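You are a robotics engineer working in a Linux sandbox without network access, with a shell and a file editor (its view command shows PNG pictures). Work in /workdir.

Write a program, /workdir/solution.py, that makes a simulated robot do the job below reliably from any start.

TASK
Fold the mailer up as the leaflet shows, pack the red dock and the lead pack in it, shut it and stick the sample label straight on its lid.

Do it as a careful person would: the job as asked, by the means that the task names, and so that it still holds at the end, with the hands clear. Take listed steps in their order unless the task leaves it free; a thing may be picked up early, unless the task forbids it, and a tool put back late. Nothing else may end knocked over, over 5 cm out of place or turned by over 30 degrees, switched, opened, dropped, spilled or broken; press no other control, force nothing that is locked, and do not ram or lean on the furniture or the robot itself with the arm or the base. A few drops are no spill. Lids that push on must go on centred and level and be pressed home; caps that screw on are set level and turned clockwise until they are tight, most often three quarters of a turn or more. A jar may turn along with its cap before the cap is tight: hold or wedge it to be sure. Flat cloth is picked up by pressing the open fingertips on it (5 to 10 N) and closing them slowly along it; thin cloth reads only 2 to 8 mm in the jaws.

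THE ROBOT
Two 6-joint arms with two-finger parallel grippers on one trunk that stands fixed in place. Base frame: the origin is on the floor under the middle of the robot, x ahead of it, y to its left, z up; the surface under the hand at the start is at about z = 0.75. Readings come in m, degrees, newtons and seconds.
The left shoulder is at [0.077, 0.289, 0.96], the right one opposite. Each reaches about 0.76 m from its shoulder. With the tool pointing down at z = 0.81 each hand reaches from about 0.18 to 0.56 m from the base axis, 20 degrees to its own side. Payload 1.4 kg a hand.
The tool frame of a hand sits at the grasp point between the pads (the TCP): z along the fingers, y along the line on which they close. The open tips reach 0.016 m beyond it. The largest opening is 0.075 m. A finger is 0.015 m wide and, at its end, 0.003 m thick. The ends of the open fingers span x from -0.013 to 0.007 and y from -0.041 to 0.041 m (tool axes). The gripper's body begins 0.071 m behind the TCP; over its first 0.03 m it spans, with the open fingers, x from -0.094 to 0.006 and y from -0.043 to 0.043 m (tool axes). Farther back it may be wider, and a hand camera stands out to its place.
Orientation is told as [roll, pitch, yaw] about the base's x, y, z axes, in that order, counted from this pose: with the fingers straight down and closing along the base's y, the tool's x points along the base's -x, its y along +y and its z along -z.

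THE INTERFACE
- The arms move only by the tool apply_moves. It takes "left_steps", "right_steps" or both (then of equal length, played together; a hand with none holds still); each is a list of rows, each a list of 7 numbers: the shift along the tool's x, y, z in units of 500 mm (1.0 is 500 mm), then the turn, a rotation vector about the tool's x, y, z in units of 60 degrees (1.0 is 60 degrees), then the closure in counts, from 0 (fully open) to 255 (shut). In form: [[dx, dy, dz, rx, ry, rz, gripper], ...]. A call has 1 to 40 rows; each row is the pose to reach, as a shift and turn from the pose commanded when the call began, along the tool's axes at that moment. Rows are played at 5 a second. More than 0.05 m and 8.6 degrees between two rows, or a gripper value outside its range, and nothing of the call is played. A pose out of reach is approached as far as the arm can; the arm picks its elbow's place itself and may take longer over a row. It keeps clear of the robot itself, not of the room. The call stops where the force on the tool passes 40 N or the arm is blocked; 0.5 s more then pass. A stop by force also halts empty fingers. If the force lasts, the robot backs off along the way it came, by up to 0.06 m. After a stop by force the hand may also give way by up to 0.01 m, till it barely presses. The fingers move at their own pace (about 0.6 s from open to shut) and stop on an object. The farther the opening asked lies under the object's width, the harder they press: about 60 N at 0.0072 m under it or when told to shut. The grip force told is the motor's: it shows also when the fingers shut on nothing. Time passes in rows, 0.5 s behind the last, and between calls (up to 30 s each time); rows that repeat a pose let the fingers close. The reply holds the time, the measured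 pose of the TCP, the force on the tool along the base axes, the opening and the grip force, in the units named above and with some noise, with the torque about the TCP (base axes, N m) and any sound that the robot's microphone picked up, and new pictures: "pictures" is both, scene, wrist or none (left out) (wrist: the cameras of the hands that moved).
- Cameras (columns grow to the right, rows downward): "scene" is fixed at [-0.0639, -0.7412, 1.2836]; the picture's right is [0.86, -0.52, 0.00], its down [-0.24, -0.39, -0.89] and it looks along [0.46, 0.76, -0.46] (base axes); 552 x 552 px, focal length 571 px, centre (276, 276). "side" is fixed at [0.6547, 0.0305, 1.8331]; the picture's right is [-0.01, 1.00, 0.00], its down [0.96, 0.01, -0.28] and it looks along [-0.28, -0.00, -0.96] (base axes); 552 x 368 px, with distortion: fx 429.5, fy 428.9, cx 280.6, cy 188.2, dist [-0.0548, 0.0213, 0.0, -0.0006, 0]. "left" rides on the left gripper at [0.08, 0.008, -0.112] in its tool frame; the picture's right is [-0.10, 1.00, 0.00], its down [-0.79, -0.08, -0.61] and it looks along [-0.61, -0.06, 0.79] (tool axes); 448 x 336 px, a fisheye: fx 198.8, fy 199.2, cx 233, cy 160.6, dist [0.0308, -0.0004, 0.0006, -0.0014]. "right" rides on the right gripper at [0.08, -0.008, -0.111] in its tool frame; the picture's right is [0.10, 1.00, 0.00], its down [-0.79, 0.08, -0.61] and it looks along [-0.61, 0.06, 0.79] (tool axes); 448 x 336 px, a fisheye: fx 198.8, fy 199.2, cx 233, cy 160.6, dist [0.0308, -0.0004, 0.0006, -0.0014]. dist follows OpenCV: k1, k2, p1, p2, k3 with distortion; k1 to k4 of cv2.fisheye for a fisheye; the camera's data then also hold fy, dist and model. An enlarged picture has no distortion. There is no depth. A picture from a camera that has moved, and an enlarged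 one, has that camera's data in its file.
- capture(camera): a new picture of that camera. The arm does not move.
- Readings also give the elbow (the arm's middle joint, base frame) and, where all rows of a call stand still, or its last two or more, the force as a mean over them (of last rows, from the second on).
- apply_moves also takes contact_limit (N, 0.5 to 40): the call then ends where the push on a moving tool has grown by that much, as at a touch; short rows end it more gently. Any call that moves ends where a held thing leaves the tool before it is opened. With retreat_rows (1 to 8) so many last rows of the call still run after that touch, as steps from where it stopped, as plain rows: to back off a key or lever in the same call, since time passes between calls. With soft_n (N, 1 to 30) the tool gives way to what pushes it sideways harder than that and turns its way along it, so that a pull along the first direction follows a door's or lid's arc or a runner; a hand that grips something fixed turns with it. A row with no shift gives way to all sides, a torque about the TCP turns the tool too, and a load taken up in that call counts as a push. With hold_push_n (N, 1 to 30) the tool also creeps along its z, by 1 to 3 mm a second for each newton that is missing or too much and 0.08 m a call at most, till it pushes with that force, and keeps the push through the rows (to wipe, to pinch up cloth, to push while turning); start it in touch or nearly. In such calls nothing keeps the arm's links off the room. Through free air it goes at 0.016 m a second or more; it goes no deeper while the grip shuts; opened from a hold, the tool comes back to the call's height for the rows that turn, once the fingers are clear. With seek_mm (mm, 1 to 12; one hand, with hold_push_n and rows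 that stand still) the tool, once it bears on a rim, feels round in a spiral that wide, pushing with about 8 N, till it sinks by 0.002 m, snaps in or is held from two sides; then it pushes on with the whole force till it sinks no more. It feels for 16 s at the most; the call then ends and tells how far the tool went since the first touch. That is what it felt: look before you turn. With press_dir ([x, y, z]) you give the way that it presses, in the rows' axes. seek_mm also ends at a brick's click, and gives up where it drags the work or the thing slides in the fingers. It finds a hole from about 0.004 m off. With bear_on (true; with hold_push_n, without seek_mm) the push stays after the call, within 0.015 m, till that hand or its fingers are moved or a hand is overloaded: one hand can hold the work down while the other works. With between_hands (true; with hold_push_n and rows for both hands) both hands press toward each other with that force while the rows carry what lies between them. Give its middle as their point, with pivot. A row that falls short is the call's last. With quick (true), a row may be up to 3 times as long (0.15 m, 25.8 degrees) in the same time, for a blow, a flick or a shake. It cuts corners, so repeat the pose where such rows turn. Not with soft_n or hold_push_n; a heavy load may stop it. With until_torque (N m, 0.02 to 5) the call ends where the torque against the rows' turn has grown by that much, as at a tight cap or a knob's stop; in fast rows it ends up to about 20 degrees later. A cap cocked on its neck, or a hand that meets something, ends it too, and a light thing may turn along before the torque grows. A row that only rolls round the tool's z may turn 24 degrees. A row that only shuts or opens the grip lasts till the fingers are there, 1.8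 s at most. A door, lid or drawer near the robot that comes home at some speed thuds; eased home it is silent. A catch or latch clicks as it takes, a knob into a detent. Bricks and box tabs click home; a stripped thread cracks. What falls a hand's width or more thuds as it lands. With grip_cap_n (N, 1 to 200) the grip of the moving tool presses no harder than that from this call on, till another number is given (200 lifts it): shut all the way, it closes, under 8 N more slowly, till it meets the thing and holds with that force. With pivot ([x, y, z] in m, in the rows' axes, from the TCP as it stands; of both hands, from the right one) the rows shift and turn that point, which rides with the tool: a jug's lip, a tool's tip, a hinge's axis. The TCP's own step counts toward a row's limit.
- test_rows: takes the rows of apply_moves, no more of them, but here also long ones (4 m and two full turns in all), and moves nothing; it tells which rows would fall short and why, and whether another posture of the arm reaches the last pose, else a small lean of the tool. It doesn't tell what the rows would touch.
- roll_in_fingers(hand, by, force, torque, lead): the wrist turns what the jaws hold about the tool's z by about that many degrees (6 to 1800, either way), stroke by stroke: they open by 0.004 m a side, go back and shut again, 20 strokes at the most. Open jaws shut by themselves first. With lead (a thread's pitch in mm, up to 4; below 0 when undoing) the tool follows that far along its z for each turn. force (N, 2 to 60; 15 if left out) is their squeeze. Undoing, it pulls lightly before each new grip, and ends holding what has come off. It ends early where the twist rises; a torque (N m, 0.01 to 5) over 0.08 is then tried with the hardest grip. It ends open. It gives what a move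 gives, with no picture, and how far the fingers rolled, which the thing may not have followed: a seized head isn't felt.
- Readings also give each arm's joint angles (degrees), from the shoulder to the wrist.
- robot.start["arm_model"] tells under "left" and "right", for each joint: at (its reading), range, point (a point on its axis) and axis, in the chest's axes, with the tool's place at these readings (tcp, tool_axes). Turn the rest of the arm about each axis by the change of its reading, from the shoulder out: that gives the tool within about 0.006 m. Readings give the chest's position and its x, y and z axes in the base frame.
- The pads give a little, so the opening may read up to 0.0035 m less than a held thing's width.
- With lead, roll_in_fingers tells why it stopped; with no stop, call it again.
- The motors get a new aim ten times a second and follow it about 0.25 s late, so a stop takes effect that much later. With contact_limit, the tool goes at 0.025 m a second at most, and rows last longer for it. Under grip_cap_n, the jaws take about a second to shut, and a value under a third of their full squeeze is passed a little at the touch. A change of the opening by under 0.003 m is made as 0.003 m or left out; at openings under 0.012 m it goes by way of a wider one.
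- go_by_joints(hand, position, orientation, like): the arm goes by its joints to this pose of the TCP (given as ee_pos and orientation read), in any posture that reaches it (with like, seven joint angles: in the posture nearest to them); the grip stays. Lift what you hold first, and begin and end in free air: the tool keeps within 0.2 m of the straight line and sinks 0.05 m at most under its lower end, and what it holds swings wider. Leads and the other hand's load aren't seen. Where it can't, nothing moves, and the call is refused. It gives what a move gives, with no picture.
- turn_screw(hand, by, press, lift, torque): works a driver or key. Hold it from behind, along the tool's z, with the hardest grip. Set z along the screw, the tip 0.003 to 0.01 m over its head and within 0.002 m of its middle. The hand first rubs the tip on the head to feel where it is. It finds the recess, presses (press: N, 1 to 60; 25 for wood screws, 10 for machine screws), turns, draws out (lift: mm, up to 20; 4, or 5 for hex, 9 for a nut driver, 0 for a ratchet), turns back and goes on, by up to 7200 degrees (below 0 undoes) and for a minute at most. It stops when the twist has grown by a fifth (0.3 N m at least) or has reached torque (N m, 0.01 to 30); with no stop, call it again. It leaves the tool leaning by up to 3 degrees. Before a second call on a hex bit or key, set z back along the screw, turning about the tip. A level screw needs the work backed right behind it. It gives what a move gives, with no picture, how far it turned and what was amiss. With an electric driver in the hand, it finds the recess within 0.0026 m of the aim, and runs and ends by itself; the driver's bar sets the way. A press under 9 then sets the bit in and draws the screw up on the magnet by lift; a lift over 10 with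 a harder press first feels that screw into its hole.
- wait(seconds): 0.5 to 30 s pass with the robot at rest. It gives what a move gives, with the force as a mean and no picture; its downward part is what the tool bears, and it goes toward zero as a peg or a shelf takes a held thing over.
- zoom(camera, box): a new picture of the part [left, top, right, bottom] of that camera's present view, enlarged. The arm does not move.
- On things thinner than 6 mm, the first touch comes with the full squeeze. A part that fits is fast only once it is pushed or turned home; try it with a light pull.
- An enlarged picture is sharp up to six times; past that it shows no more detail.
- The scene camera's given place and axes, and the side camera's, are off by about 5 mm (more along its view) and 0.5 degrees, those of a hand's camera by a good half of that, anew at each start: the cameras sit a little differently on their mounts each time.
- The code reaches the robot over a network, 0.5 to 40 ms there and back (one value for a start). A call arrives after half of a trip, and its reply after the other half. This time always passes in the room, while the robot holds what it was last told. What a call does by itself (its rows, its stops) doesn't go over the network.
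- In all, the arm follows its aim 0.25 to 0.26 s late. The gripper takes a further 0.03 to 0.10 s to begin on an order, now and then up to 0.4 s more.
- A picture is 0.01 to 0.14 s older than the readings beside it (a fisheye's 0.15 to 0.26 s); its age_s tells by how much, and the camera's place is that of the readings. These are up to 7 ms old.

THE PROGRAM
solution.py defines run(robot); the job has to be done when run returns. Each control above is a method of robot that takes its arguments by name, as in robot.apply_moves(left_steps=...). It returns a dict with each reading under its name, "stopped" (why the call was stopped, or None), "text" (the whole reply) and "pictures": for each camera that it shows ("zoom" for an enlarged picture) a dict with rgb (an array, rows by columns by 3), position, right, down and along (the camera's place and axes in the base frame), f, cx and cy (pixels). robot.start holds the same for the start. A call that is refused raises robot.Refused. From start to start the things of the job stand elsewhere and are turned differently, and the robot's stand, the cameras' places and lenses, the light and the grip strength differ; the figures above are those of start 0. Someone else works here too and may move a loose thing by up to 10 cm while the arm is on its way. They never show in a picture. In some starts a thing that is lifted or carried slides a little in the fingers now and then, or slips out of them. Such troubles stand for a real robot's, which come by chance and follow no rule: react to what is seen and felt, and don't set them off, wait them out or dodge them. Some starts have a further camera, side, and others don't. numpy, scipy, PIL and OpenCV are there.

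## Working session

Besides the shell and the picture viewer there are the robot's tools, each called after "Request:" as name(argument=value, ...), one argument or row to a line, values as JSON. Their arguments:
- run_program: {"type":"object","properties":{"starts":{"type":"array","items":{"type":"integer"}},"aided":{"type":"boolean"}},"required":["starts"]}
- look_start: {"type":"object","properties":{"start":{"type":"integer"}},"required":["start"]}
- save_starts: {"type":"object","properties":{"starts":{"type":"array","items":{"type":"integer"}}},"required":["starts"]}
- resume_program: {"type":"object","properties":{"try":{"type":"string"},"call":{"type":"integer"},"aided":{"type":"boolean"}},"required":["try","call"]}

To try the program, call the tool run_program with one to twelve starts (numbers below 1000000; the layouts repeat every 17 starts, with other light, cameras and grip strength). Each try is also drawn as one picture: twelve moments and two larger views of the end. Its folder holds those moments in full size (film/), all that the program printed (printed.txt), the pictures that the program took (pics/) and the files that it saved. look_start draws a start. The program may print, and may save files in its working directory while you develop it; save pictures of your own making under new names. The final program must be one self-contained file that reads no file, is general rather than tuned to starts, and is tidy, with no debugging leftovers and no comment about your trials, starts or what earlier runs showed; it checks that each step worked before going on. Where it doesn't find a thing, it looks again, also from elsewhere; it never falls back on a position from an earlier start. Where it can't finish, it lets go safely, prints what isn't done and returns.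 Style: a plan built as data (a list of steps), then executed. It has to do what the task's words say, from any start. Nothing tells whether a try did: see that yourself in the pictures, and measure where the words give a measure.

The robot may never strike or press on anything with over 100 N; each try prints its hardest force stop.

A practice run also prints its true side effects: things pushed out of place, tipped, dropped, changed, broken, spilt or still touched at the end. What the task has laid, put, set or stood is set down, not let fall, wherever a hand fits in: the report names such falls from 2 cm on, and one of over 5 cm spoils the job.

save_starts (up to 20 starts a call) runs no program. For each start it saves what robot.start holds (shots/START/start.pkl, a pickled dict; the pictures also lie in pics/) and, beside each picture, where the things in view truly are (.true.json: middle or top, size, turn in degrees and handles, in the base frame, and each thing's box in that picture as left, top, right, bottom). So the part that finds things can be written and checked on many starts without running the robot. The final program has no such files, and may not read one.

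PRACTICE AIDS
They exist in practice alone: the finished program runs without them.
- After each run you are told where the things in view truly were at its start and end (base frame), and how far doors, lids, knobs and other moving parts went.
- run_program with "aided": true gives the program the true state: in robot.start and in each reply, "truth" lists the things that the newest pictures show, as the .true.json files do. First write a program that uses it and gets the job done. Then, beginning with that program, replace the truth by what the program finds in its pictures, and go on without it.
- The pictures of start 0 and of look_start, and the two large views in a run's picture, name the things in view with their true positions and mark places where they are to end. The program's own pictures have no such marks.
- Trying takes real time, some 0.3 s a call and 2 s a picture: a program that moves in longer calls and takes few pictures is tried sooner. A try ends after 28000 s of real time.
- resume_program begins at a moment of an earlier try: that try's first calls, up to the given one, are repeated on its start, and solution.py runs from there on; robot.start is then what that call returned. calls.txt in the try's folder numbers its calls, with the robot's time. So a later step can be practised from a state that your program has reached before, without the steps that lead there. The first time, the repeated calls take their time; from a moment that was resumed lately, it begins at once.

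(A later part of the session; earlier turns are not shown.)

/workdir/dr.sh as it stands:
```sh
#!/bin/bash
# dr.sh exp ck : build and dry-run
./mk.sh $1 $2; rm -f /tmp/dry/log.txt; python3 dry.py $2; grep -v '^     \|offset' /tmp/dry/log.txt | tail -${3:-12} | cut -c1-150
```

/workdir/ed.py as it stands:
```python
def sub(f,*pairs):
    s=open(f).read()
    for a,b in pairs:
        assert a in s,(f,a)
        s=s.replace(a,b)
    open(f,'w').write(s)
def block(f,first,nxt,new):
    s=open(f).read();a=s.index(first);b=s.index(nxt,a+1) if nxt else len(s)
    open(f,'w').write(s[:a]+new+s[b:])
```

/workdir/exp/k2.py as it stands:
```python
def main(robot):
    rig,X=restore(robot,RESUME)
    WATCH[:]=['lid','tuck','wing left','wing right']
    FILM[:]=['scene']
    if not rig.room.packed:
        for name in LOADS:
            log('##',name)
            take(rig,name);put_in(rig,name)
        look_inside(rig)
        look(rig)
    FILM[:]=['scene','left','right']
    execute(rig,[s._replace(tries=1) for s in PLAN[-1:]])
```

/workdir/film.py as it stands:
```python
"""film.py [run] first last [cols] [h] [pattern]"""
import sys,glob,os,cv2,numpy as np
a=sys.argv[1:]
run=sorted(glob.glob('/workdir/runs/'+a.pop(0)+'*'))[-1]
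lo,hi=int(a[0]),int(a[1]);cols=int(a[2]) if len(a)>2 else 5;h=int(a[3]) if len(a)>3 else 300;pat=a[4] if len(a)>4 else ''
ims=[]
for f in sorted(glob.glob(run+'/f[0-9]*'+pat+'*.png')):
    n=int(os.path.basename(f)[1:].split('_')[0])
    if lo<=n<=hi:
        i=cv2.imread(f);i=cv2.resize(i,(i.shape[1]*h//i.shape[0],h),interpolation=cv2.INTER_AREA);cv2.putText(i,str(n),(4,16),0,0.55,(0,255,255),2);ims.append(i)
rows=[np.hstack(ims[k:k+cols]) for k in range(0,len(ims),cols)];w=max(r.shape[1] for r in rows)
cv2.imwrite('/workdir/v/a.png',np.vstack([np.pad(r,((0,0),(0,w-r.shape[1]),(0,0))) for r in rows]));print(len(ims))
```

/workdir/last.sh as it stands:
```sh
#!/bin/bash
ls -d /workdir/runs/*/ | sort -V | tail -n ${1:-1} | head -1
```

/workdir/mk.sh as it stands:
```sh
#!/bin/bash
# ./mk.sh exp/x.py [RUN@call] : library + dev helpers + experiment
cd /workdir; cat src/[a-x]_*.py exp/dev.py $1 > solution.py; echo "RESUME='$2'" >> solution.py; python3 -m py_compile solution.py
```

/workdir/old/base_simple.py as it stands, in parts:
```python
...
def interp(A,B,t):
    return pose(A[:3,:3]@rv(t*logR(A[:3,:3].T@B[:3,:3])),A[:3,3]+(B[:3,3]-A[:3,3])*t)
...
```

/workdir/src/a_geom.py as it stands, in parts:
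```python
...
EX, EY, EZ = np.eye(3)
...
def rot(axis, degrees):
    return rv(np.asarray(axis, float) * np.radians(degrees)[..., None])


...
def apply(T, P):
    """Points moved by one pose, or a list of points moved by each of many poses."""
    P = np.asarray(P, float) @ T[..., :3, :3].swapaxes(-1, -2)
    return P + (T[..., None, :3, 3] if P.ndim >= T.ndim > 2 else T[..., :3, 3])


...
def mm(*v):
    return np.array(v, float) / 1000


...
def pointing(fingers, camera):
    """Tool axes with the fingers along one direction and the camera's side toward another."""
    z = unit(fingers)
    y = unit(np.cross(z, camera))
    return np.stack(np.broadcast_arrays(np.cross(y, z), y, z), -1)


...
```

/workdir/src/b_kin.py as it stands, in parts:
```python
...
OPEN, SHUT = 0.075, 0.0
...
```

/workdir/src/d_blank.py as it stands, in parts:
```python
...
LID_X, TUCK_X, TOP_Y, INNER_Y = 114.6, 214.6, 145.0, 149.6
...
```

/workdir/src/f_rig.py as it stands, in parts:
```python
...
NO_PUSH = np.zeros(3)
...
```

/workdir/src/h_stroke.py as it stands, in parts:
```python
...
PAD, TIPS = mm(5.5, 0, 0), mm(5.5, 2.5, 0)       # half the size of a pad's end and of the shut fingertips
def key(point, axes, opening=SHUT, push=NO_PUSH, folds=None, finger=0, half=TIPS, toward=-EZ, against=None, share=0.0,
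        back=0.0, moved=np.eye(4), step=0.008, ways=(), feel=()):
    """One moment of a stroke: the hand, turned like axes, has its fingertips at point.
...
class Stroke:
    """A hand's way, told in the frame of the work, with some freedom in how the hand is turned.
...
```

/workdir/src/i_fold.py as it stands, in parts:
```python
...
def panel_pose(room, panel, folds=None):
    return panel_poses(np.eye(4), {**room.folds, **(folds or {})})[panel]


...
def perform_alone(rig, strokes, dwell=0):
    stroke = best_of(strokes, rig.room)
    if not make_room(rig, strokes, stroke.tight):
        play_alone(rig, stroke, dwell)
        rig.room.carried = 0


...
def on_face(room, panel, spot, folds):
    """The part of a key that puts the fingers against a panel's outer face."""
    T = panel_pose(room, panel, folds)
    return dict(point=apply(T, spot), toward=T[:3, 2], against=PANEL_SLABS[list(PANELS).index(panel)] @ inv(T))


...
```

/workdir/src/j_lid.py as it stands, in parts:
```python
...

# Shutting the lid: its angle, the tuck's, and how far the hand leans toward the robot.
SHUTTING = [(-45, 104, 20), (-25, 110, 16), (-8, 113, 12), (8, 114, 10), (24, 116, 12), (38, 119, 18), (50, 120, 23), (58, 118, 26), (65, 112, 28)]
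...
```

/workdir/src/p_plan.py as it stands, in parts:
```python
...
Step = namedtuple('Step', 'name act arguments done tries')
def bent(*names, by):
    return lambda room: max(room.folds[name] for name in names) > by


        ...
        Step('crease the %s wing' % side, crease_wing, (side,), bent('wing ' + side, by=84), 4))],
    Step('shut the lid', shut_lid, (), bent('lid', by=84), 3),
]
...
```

View /workdir/v/a.png

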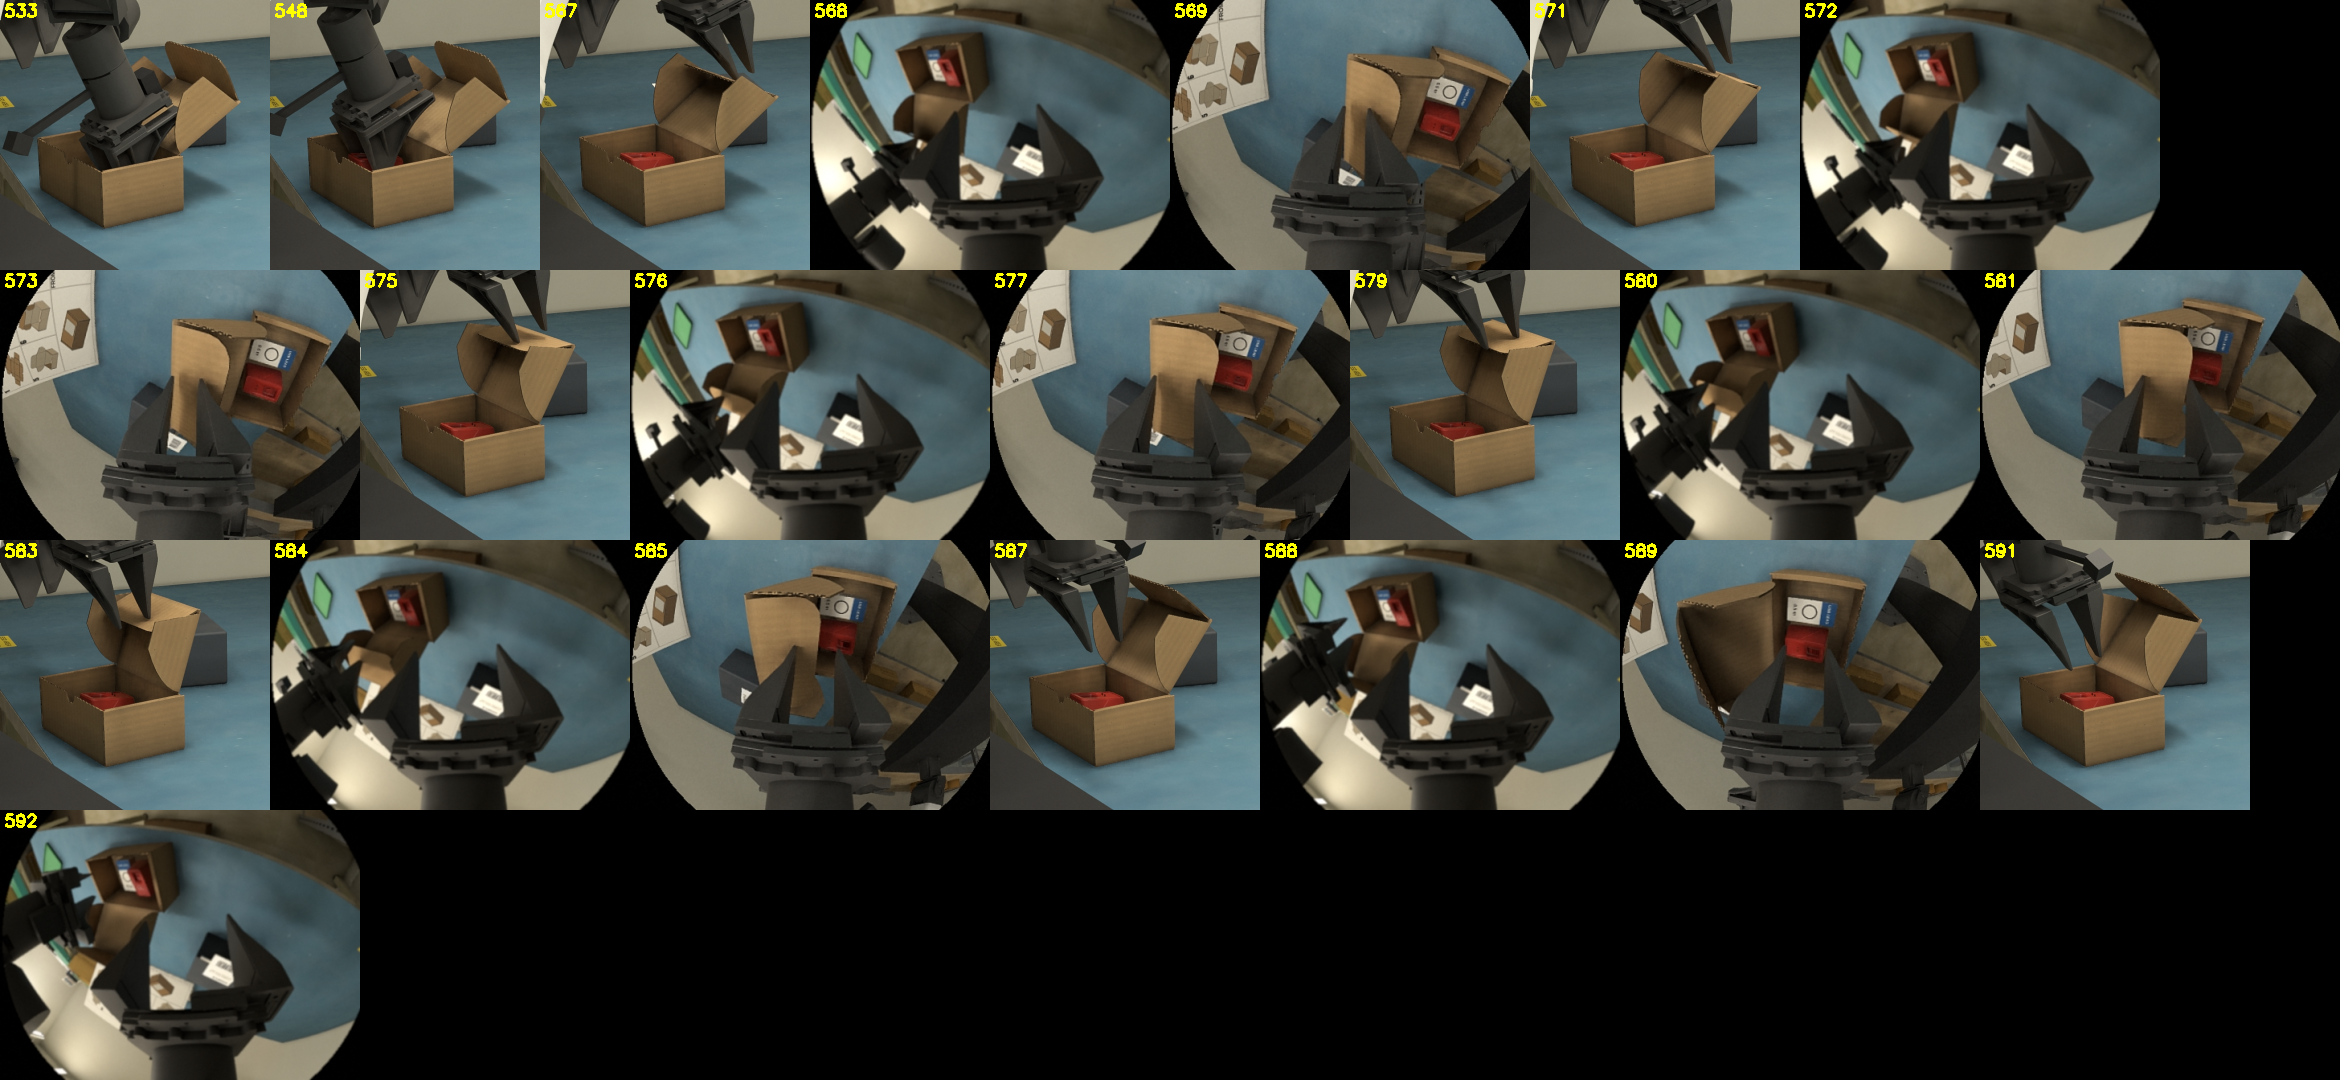

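```bash
cd /workdir && cat > /tmp/e.py <<'E'
from ed import *
block('src/j_lid.py','# Shutting the lid: its angle',None,'''def across_lid(camera, lean):
    """Axes of a hand that closes from front to back, and which of its fingers is the rear one."""
    axes = pointing(rot(-EY, lean) @ -EZ, camera)
    return axes, np.sign(axes[0, 1])


def stand_lid(rig, peak=36):
    """With the tuck between the open jaws, the rear pad brings the lid's corner forward."""
    room, strokes = rig.room, []
    rest = room.folds['lid']
    for arm in rig.arms.values():
        for camera in (EY, -EY):
            def at(angle, behind=0.0, depth=0.018, **more):
                axes, rear = across_lid(camera, np.interp(angle, [-50, 0, peak], [20, 8, 20]))
                point = apply(panel_pose(room, 'lid', {'lid': angle}), mm(TUCK_X, arm.s * 10, 0)) + behind * EX
                return key(point, axes, OPEN, folds={'lid': angle}, finger=rear, half=NO_PUSH, back=-depth, step=0.01, **more)
            parts = ([at(rest, 0.009, depth) for depth in (-0.07, -0.01)], [at(rest, 0.009)],
                     [at(angle) for angle in np.linspace(rest, peak, 6)], [at(12, 0.008), at(12, 0.008, -0.035)])
            strokes.append(Stroke(arm, room.M, parts, ([12 * EX], ()), ('lid', 'tuck'), reach=0.09))
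    perform_alone(rig, strokes)


# Shutting the lid: its angle, the tuck's, and how far the hand leans toward the robot.
SHUTTING = [(-8, 116, 0), (8, 116, 2), (24, 117, 9), (38, 119, 17), (50, 120, 23), (58, 118, 26), (65, 112, 28)]


def shutting(arm, room, camera):
    """The open jaws ride on the lid's front corner: one fingertip keeps the tuck in, the other finger brings the lid down."""
    lid, tuck = room.folds['lid'], room.folds['tuck']

    def astride(a, t, lean, opening=None, **more):
        folds, (axes, rear) = {'lid': a, 'tuck': t}, across_lid(camera, lean)
        face, across = on_face(room, 'tuck', mm(TUCK_X + 38, arm.s * 20, 0), folds), rear * axes[:, 1]
        T = panel_pose(room, 'lid', folds)
        to_corner = apply(T, mm(TUCK_X, 0, 0)) - face['point']
        span = to_corner @ across if a < lean else to_corner @ T[:3, 2] / (across @ T[:3, 2])
        return key(axes=axes, opening=opening or min(span, OPEN), finger=-rear, half=PAD, **{'folds': folds, **face, **more})

    def on_lid(a, x, lean, opening, push, **more):
        folds, (axes, rear) = {'lid': a, 'tuck': np.interp(a, [65, 90], [108, 90])}, across_lid(camera, lean)
        T = panel_pose(room, 'lid', folds)
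        return key(apply(T, mm(x, arm.s * 20, 0)), axes, opening, -push * EZ, folds, rear, NO_PUSH, **more)
    first = np.interp(lid, *np.array(SHUTTING).T[::2])
    work = [astride(lid, 116, first, 0.055, ways=[EX, EZ])]
    work += [astride(a, t, lean, ways=[EX, EZ]) for a, t, lean in [(lid + 3, 116, first)] + SHUTTING if a > lid + 2]
    work += [on_lid(73, 178, 32, 0.062, 1, ways=EZ), on_lid(82, 186, 33, 0.06, 2, ways=EZ)]
    work += [on_lid(90, 194, 33, 0.055, push, step=0.004) for push in (5, 12)]
    parts = ([astride(lid, tuck - 12, first, 0.055, back=back, folds={}) for back in (0.04, 0.008)], [], work,
             [on_lid(90, 194, 33, 0.055, 0, back=back) for back in (0.0, 0.07)])
    return Stroke(arm, room.M, parts, ([12 * EX], ()), ('lid', 'tuck', 'front'), [mm(0, 8, 0)], 0.06)


def shut_lid(rig):
    perform_alone(rig, [shutting(arm, rig.room, camera) for arm in rig.arms.values() for camera in (EY, -EY)], dwell=2)
''')
sub('src/p_plan.py',("    Step('shut the lid'","    Step('stand the lid up', stand_lid, (), bent('lid', by=-8), 3),\n    Step('shut the lid'"))
sub('exp/k2.py',("PLAN[-1:]","PLAN[-2:]"),("['scene','left','right']","['scene']"))
E
python3 /tmp/e.py; ./dr.sh exp/k2.py 065_start19@563 30
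```

```text
dry ok, t=41 
## stand the lid up
   place 11.8 0.0 0.76 [0.385 0.008] -3
   plan left 0.76 [-0.6]
== @581 t19 q0.00/0 back=90 BEL=90 BER=90 front=90 FEL=90 FER=90 IL=90 IR=90 lid=12 OL=92 OR=90 TL=90 TR=90 tuck=82 WL=88 WR=92 M 380 0 -1
## shut the lid
   plan right 0.04 [ 1.  -0.1]
== @610 t41 q0.00/0 back=90 BEL=90 BER=90 front=90 FEL=90 FER=90 IL=90 IR=90 lid=90 OL=92 OR=90 TL=90 TR=90 tuck=90 WL=88 WR=92 M 380 0 -1
```

Request:
resume_program(
  try="065_start19",
  call=563,
  aided=true,
)

```text
start 19: the program ran to its end; ended at 888 s after 21 calls; force stops 0; side effects: none; picture: runs/066_start19/film.png
truly, at the start (base frame, m): mailer middle [0.443, -0.196, 0.751], turned -73.0 degrees; red dock middle [0.367, -0.479, 0.778], turned 34.0 degrees; mailer inside top [0.447, -0.195, 0.752], turned -73.0 degrees; lead pack middle [0.319, -0.399, 0.764], turned 28.0 degrees; sample label middle [0.545, 0.19, 0.825], turned -109.0 degrees; mailer left front ear middle [0.336, -0.124, 0.751], turned to -0.0 degrees (shut 90.0, open 0.0); mailer left inner wall middle [0.391, -0.023, 0.751], turned to -0.0 degrees (shut 90.0, open 0.0); mailer left wall top middle [0.401, -0.055, 0.751], turned to -0.0 degrees (shut 90.0, open 0.0); sample tray middle [0.344, -0.44, 0.756], turned 31.0 degrees; mailer right front ear middle [0.395, -0.316, 0.751], turned to -0.0 degrees (shut 90.0, open 0.0); mailer front wall middle [0.364, -0.22, 0.751], turned to 0.0 degrees (shut 90.0, open 0.0); mailer left outer wall middle [0.411, -0.088, 0.751], turned to -0.0 degrees (shut 90.0, open 0.0); mailer right outer wall middle [0.476, -0.305, 0.751], turned to -0.0 degrees (shut 90.0, open 0.0); mailer left back ear middle [0.492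, -0.076, 0.751], turned to 0.0 degrees (shut 90.0, open 0.0); mailer right wall top middle [0.486, -0.337, 0.751], turned to -0.0 degrees (shut 90.0, open 0.0); mailer right inner wall middle [0.496, -0.369, 0.751], turned to -0.0 degrees (shut 90.0, open 0.0)
truly, at the end (base frame, m): mailer middle [0.353, -0.002, 0.751], turned -91.0 degrees; red dock middle [0.363, 0.024, 0.776], turned 91.0 degrees; mailer inside top [0.357, -0.002, 0.752], turned -91.0 degrees; lead pack middle [0.36, -0.027, 0.762], turned 88.0 degrees; sample label middle [0.545, 0.19, 0.825], turned -109.0 degrees; mailer left lid wing middle [0.421, 0.07, 0.868], turned to 88.3 degrees (shut 90.0, open 0.0); mailer right lid wing middle [0.418, -0.076, 0.868], turned to 89.1 degrees (shut 90.0, open 0.0); mailer right wall top middle [0.351, -0.081, 0.815], turned to 90.9 degrees (shut 90.0, open 0.0); mailer left wall top middle [0.355, 0.077, 0.815], turned to 90.2 degrees (shut 90.0, open 0.0); mailer right outer wall middle [0.351, -0.083, 0.783], turned to 89.6 degrees (shut 90.0, open 0.0); mailer right inner wall middle [0.351, -0.078, 0.784], turned to 88.4 degrees (shut 90.0, open 0.0); mailer left outer wall middle [0.355, 0.079, 0.783], turned to 89.6 degrees (shut 90.0, open 0.0); mailer left inner wall middle [0.355, 0.074, 0.784], turned to 89.1 degrees (shut 90.0, open 0.0); mailer tuck flap middle [0.451, -0.004, 0.91], turned to 84.0 degrees (shut 90.0, open 0.0); mailer lid middle [0.437, -0.004, 0.852], turned to -44.0 degrees (shut 90.0, open 0.0); mailer back wall middle [0.403, -0.003, 0.783], turned to 91.1 degrees (shut 90.0, open 0.0)
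truly, parts that move: mailer left front ear turns from 90 (shut) to 0 (open) degrees: -0 at the start, -0 to -0 on the way, -0 at the end; mailer left inner wall turns from 90 (shut) to 0 (open) degrees: -0 at the start, -0 to 89.1 on the way, 89.1 at the end; mailer left wall top turns from 90 (shut) to 0 (open) degrees: -0 at the start, -0 to 90.2 on the way, 90.2 at the end; mailer right front ear turns from 90 (shut) to 0 (open) degrees: -0 at the start, -0 to 89.5 on the way, 89.5 at the end; mailer front wall turns from 90 (shut) to 0 (open) degrees: 0 at the start, 0 to 90 on the way, 90 at the end; mailer left outer wall turns from 90 (shut) to 0 (open) degrees: -0 at the start, -0 to 89.6 on the way, 89.6 at the end; mailer right outer wall turns from 90 (shut) to 0 (open) degrees: -0 at the start, -0 to 89.6 on the way, 89.6 at the end; mailer left back ear turns from 90 (shut) to 0 (open) degrees: 0 at the start, 0 to 89.5 on the way, 89.5 at the end
```

```bash
cd /workdir; cat $(./last.sh)/log.txt | cut -c1-170; python3 film.py 066 563 700 7 270
```

```text
## stand the lid up
   place 11.8 0.0 0.76 [0.385 0.008] -3
   plan left 0.76 [-0.6]
   near 0.65 [-0.2 -2.2  4.7] [-1.  -0.1  0.8]
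     3 @568 [-5. -2. -3.] [] -80 [-60] -80/94/88/89 w 75 75
     4 @570 [-7.  0.  2.] [] -64 [-41] -64/93/88/89 w 75 75
     5 @572 [-4. -0.  5.] [] -54 [-22] -54/90/88/89 w 75 75
     6 @574 [-13.   0.  -5.] [] -38 [-3] -38/97/88/89 w 75 75
     7 @576 [-18.  -1. -12.] [] -23 [17] -23/123/88/89 w 75 75
     8 @578 [ 2. -2.  5.] [] -44 [36] -44/86/88/89 w 75 75
== @584 t888 q0.82/1 back=92 BEL=90 BER=90 front=89 FEL=90 FER=90 IL=90 IR=90 lid=-45 OL=91 OR=90 TL=90 TR=90 tuck=85 WL=87 WR=92(89) M 350 0 -1
Traceback (most recent call last):
  File "solution.py", line 2283, in run
    try: main(robot)
  File "solution.py", line 2308, in main
    execute(rig,[s._replace(tries=1) for s in PLAN[-2:]])
  File "solution.py", line 2159, in execute
    raise Trouble('could not ' + step.name)
<run_path>.Trouble: could not stand the lid up

6
```

View /workdir/v/a.png

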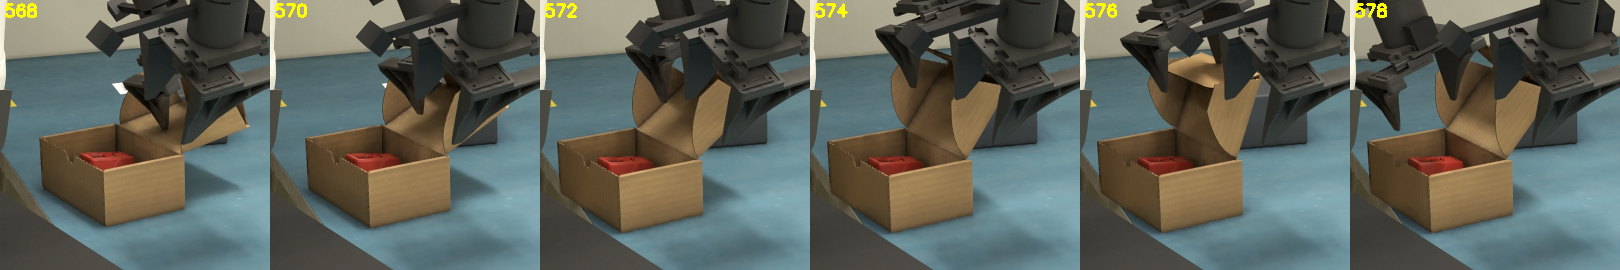

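```bash
cd /workdir && ls && wc -l src/*.py exp/dev.py
```

```text
__pycache__
dr.sh
dry.py
ed.py
exp
film.py
last.sh
mk.sh
mont.py
old
pics
runs
shots
solution.py
src
start0
sum.sh
v
   133 src/a_geom.py
   107 src/b_kin.py
    74 src/c_cam.py
   138 src/d_blank.py
    83 src/e_room.py
   268 src/f_rig.py
    96 src/g_acalib.py
   281 src/g_track.py
   131 src/g_zsurvey.py
   183 src/h_stroke.py
   413 src/i_fold.py
    96 src/j_lid.py
   102 src/k_pack.py
    64 src/p_plan.py
   127 exp/dev.py
  2296 total
```

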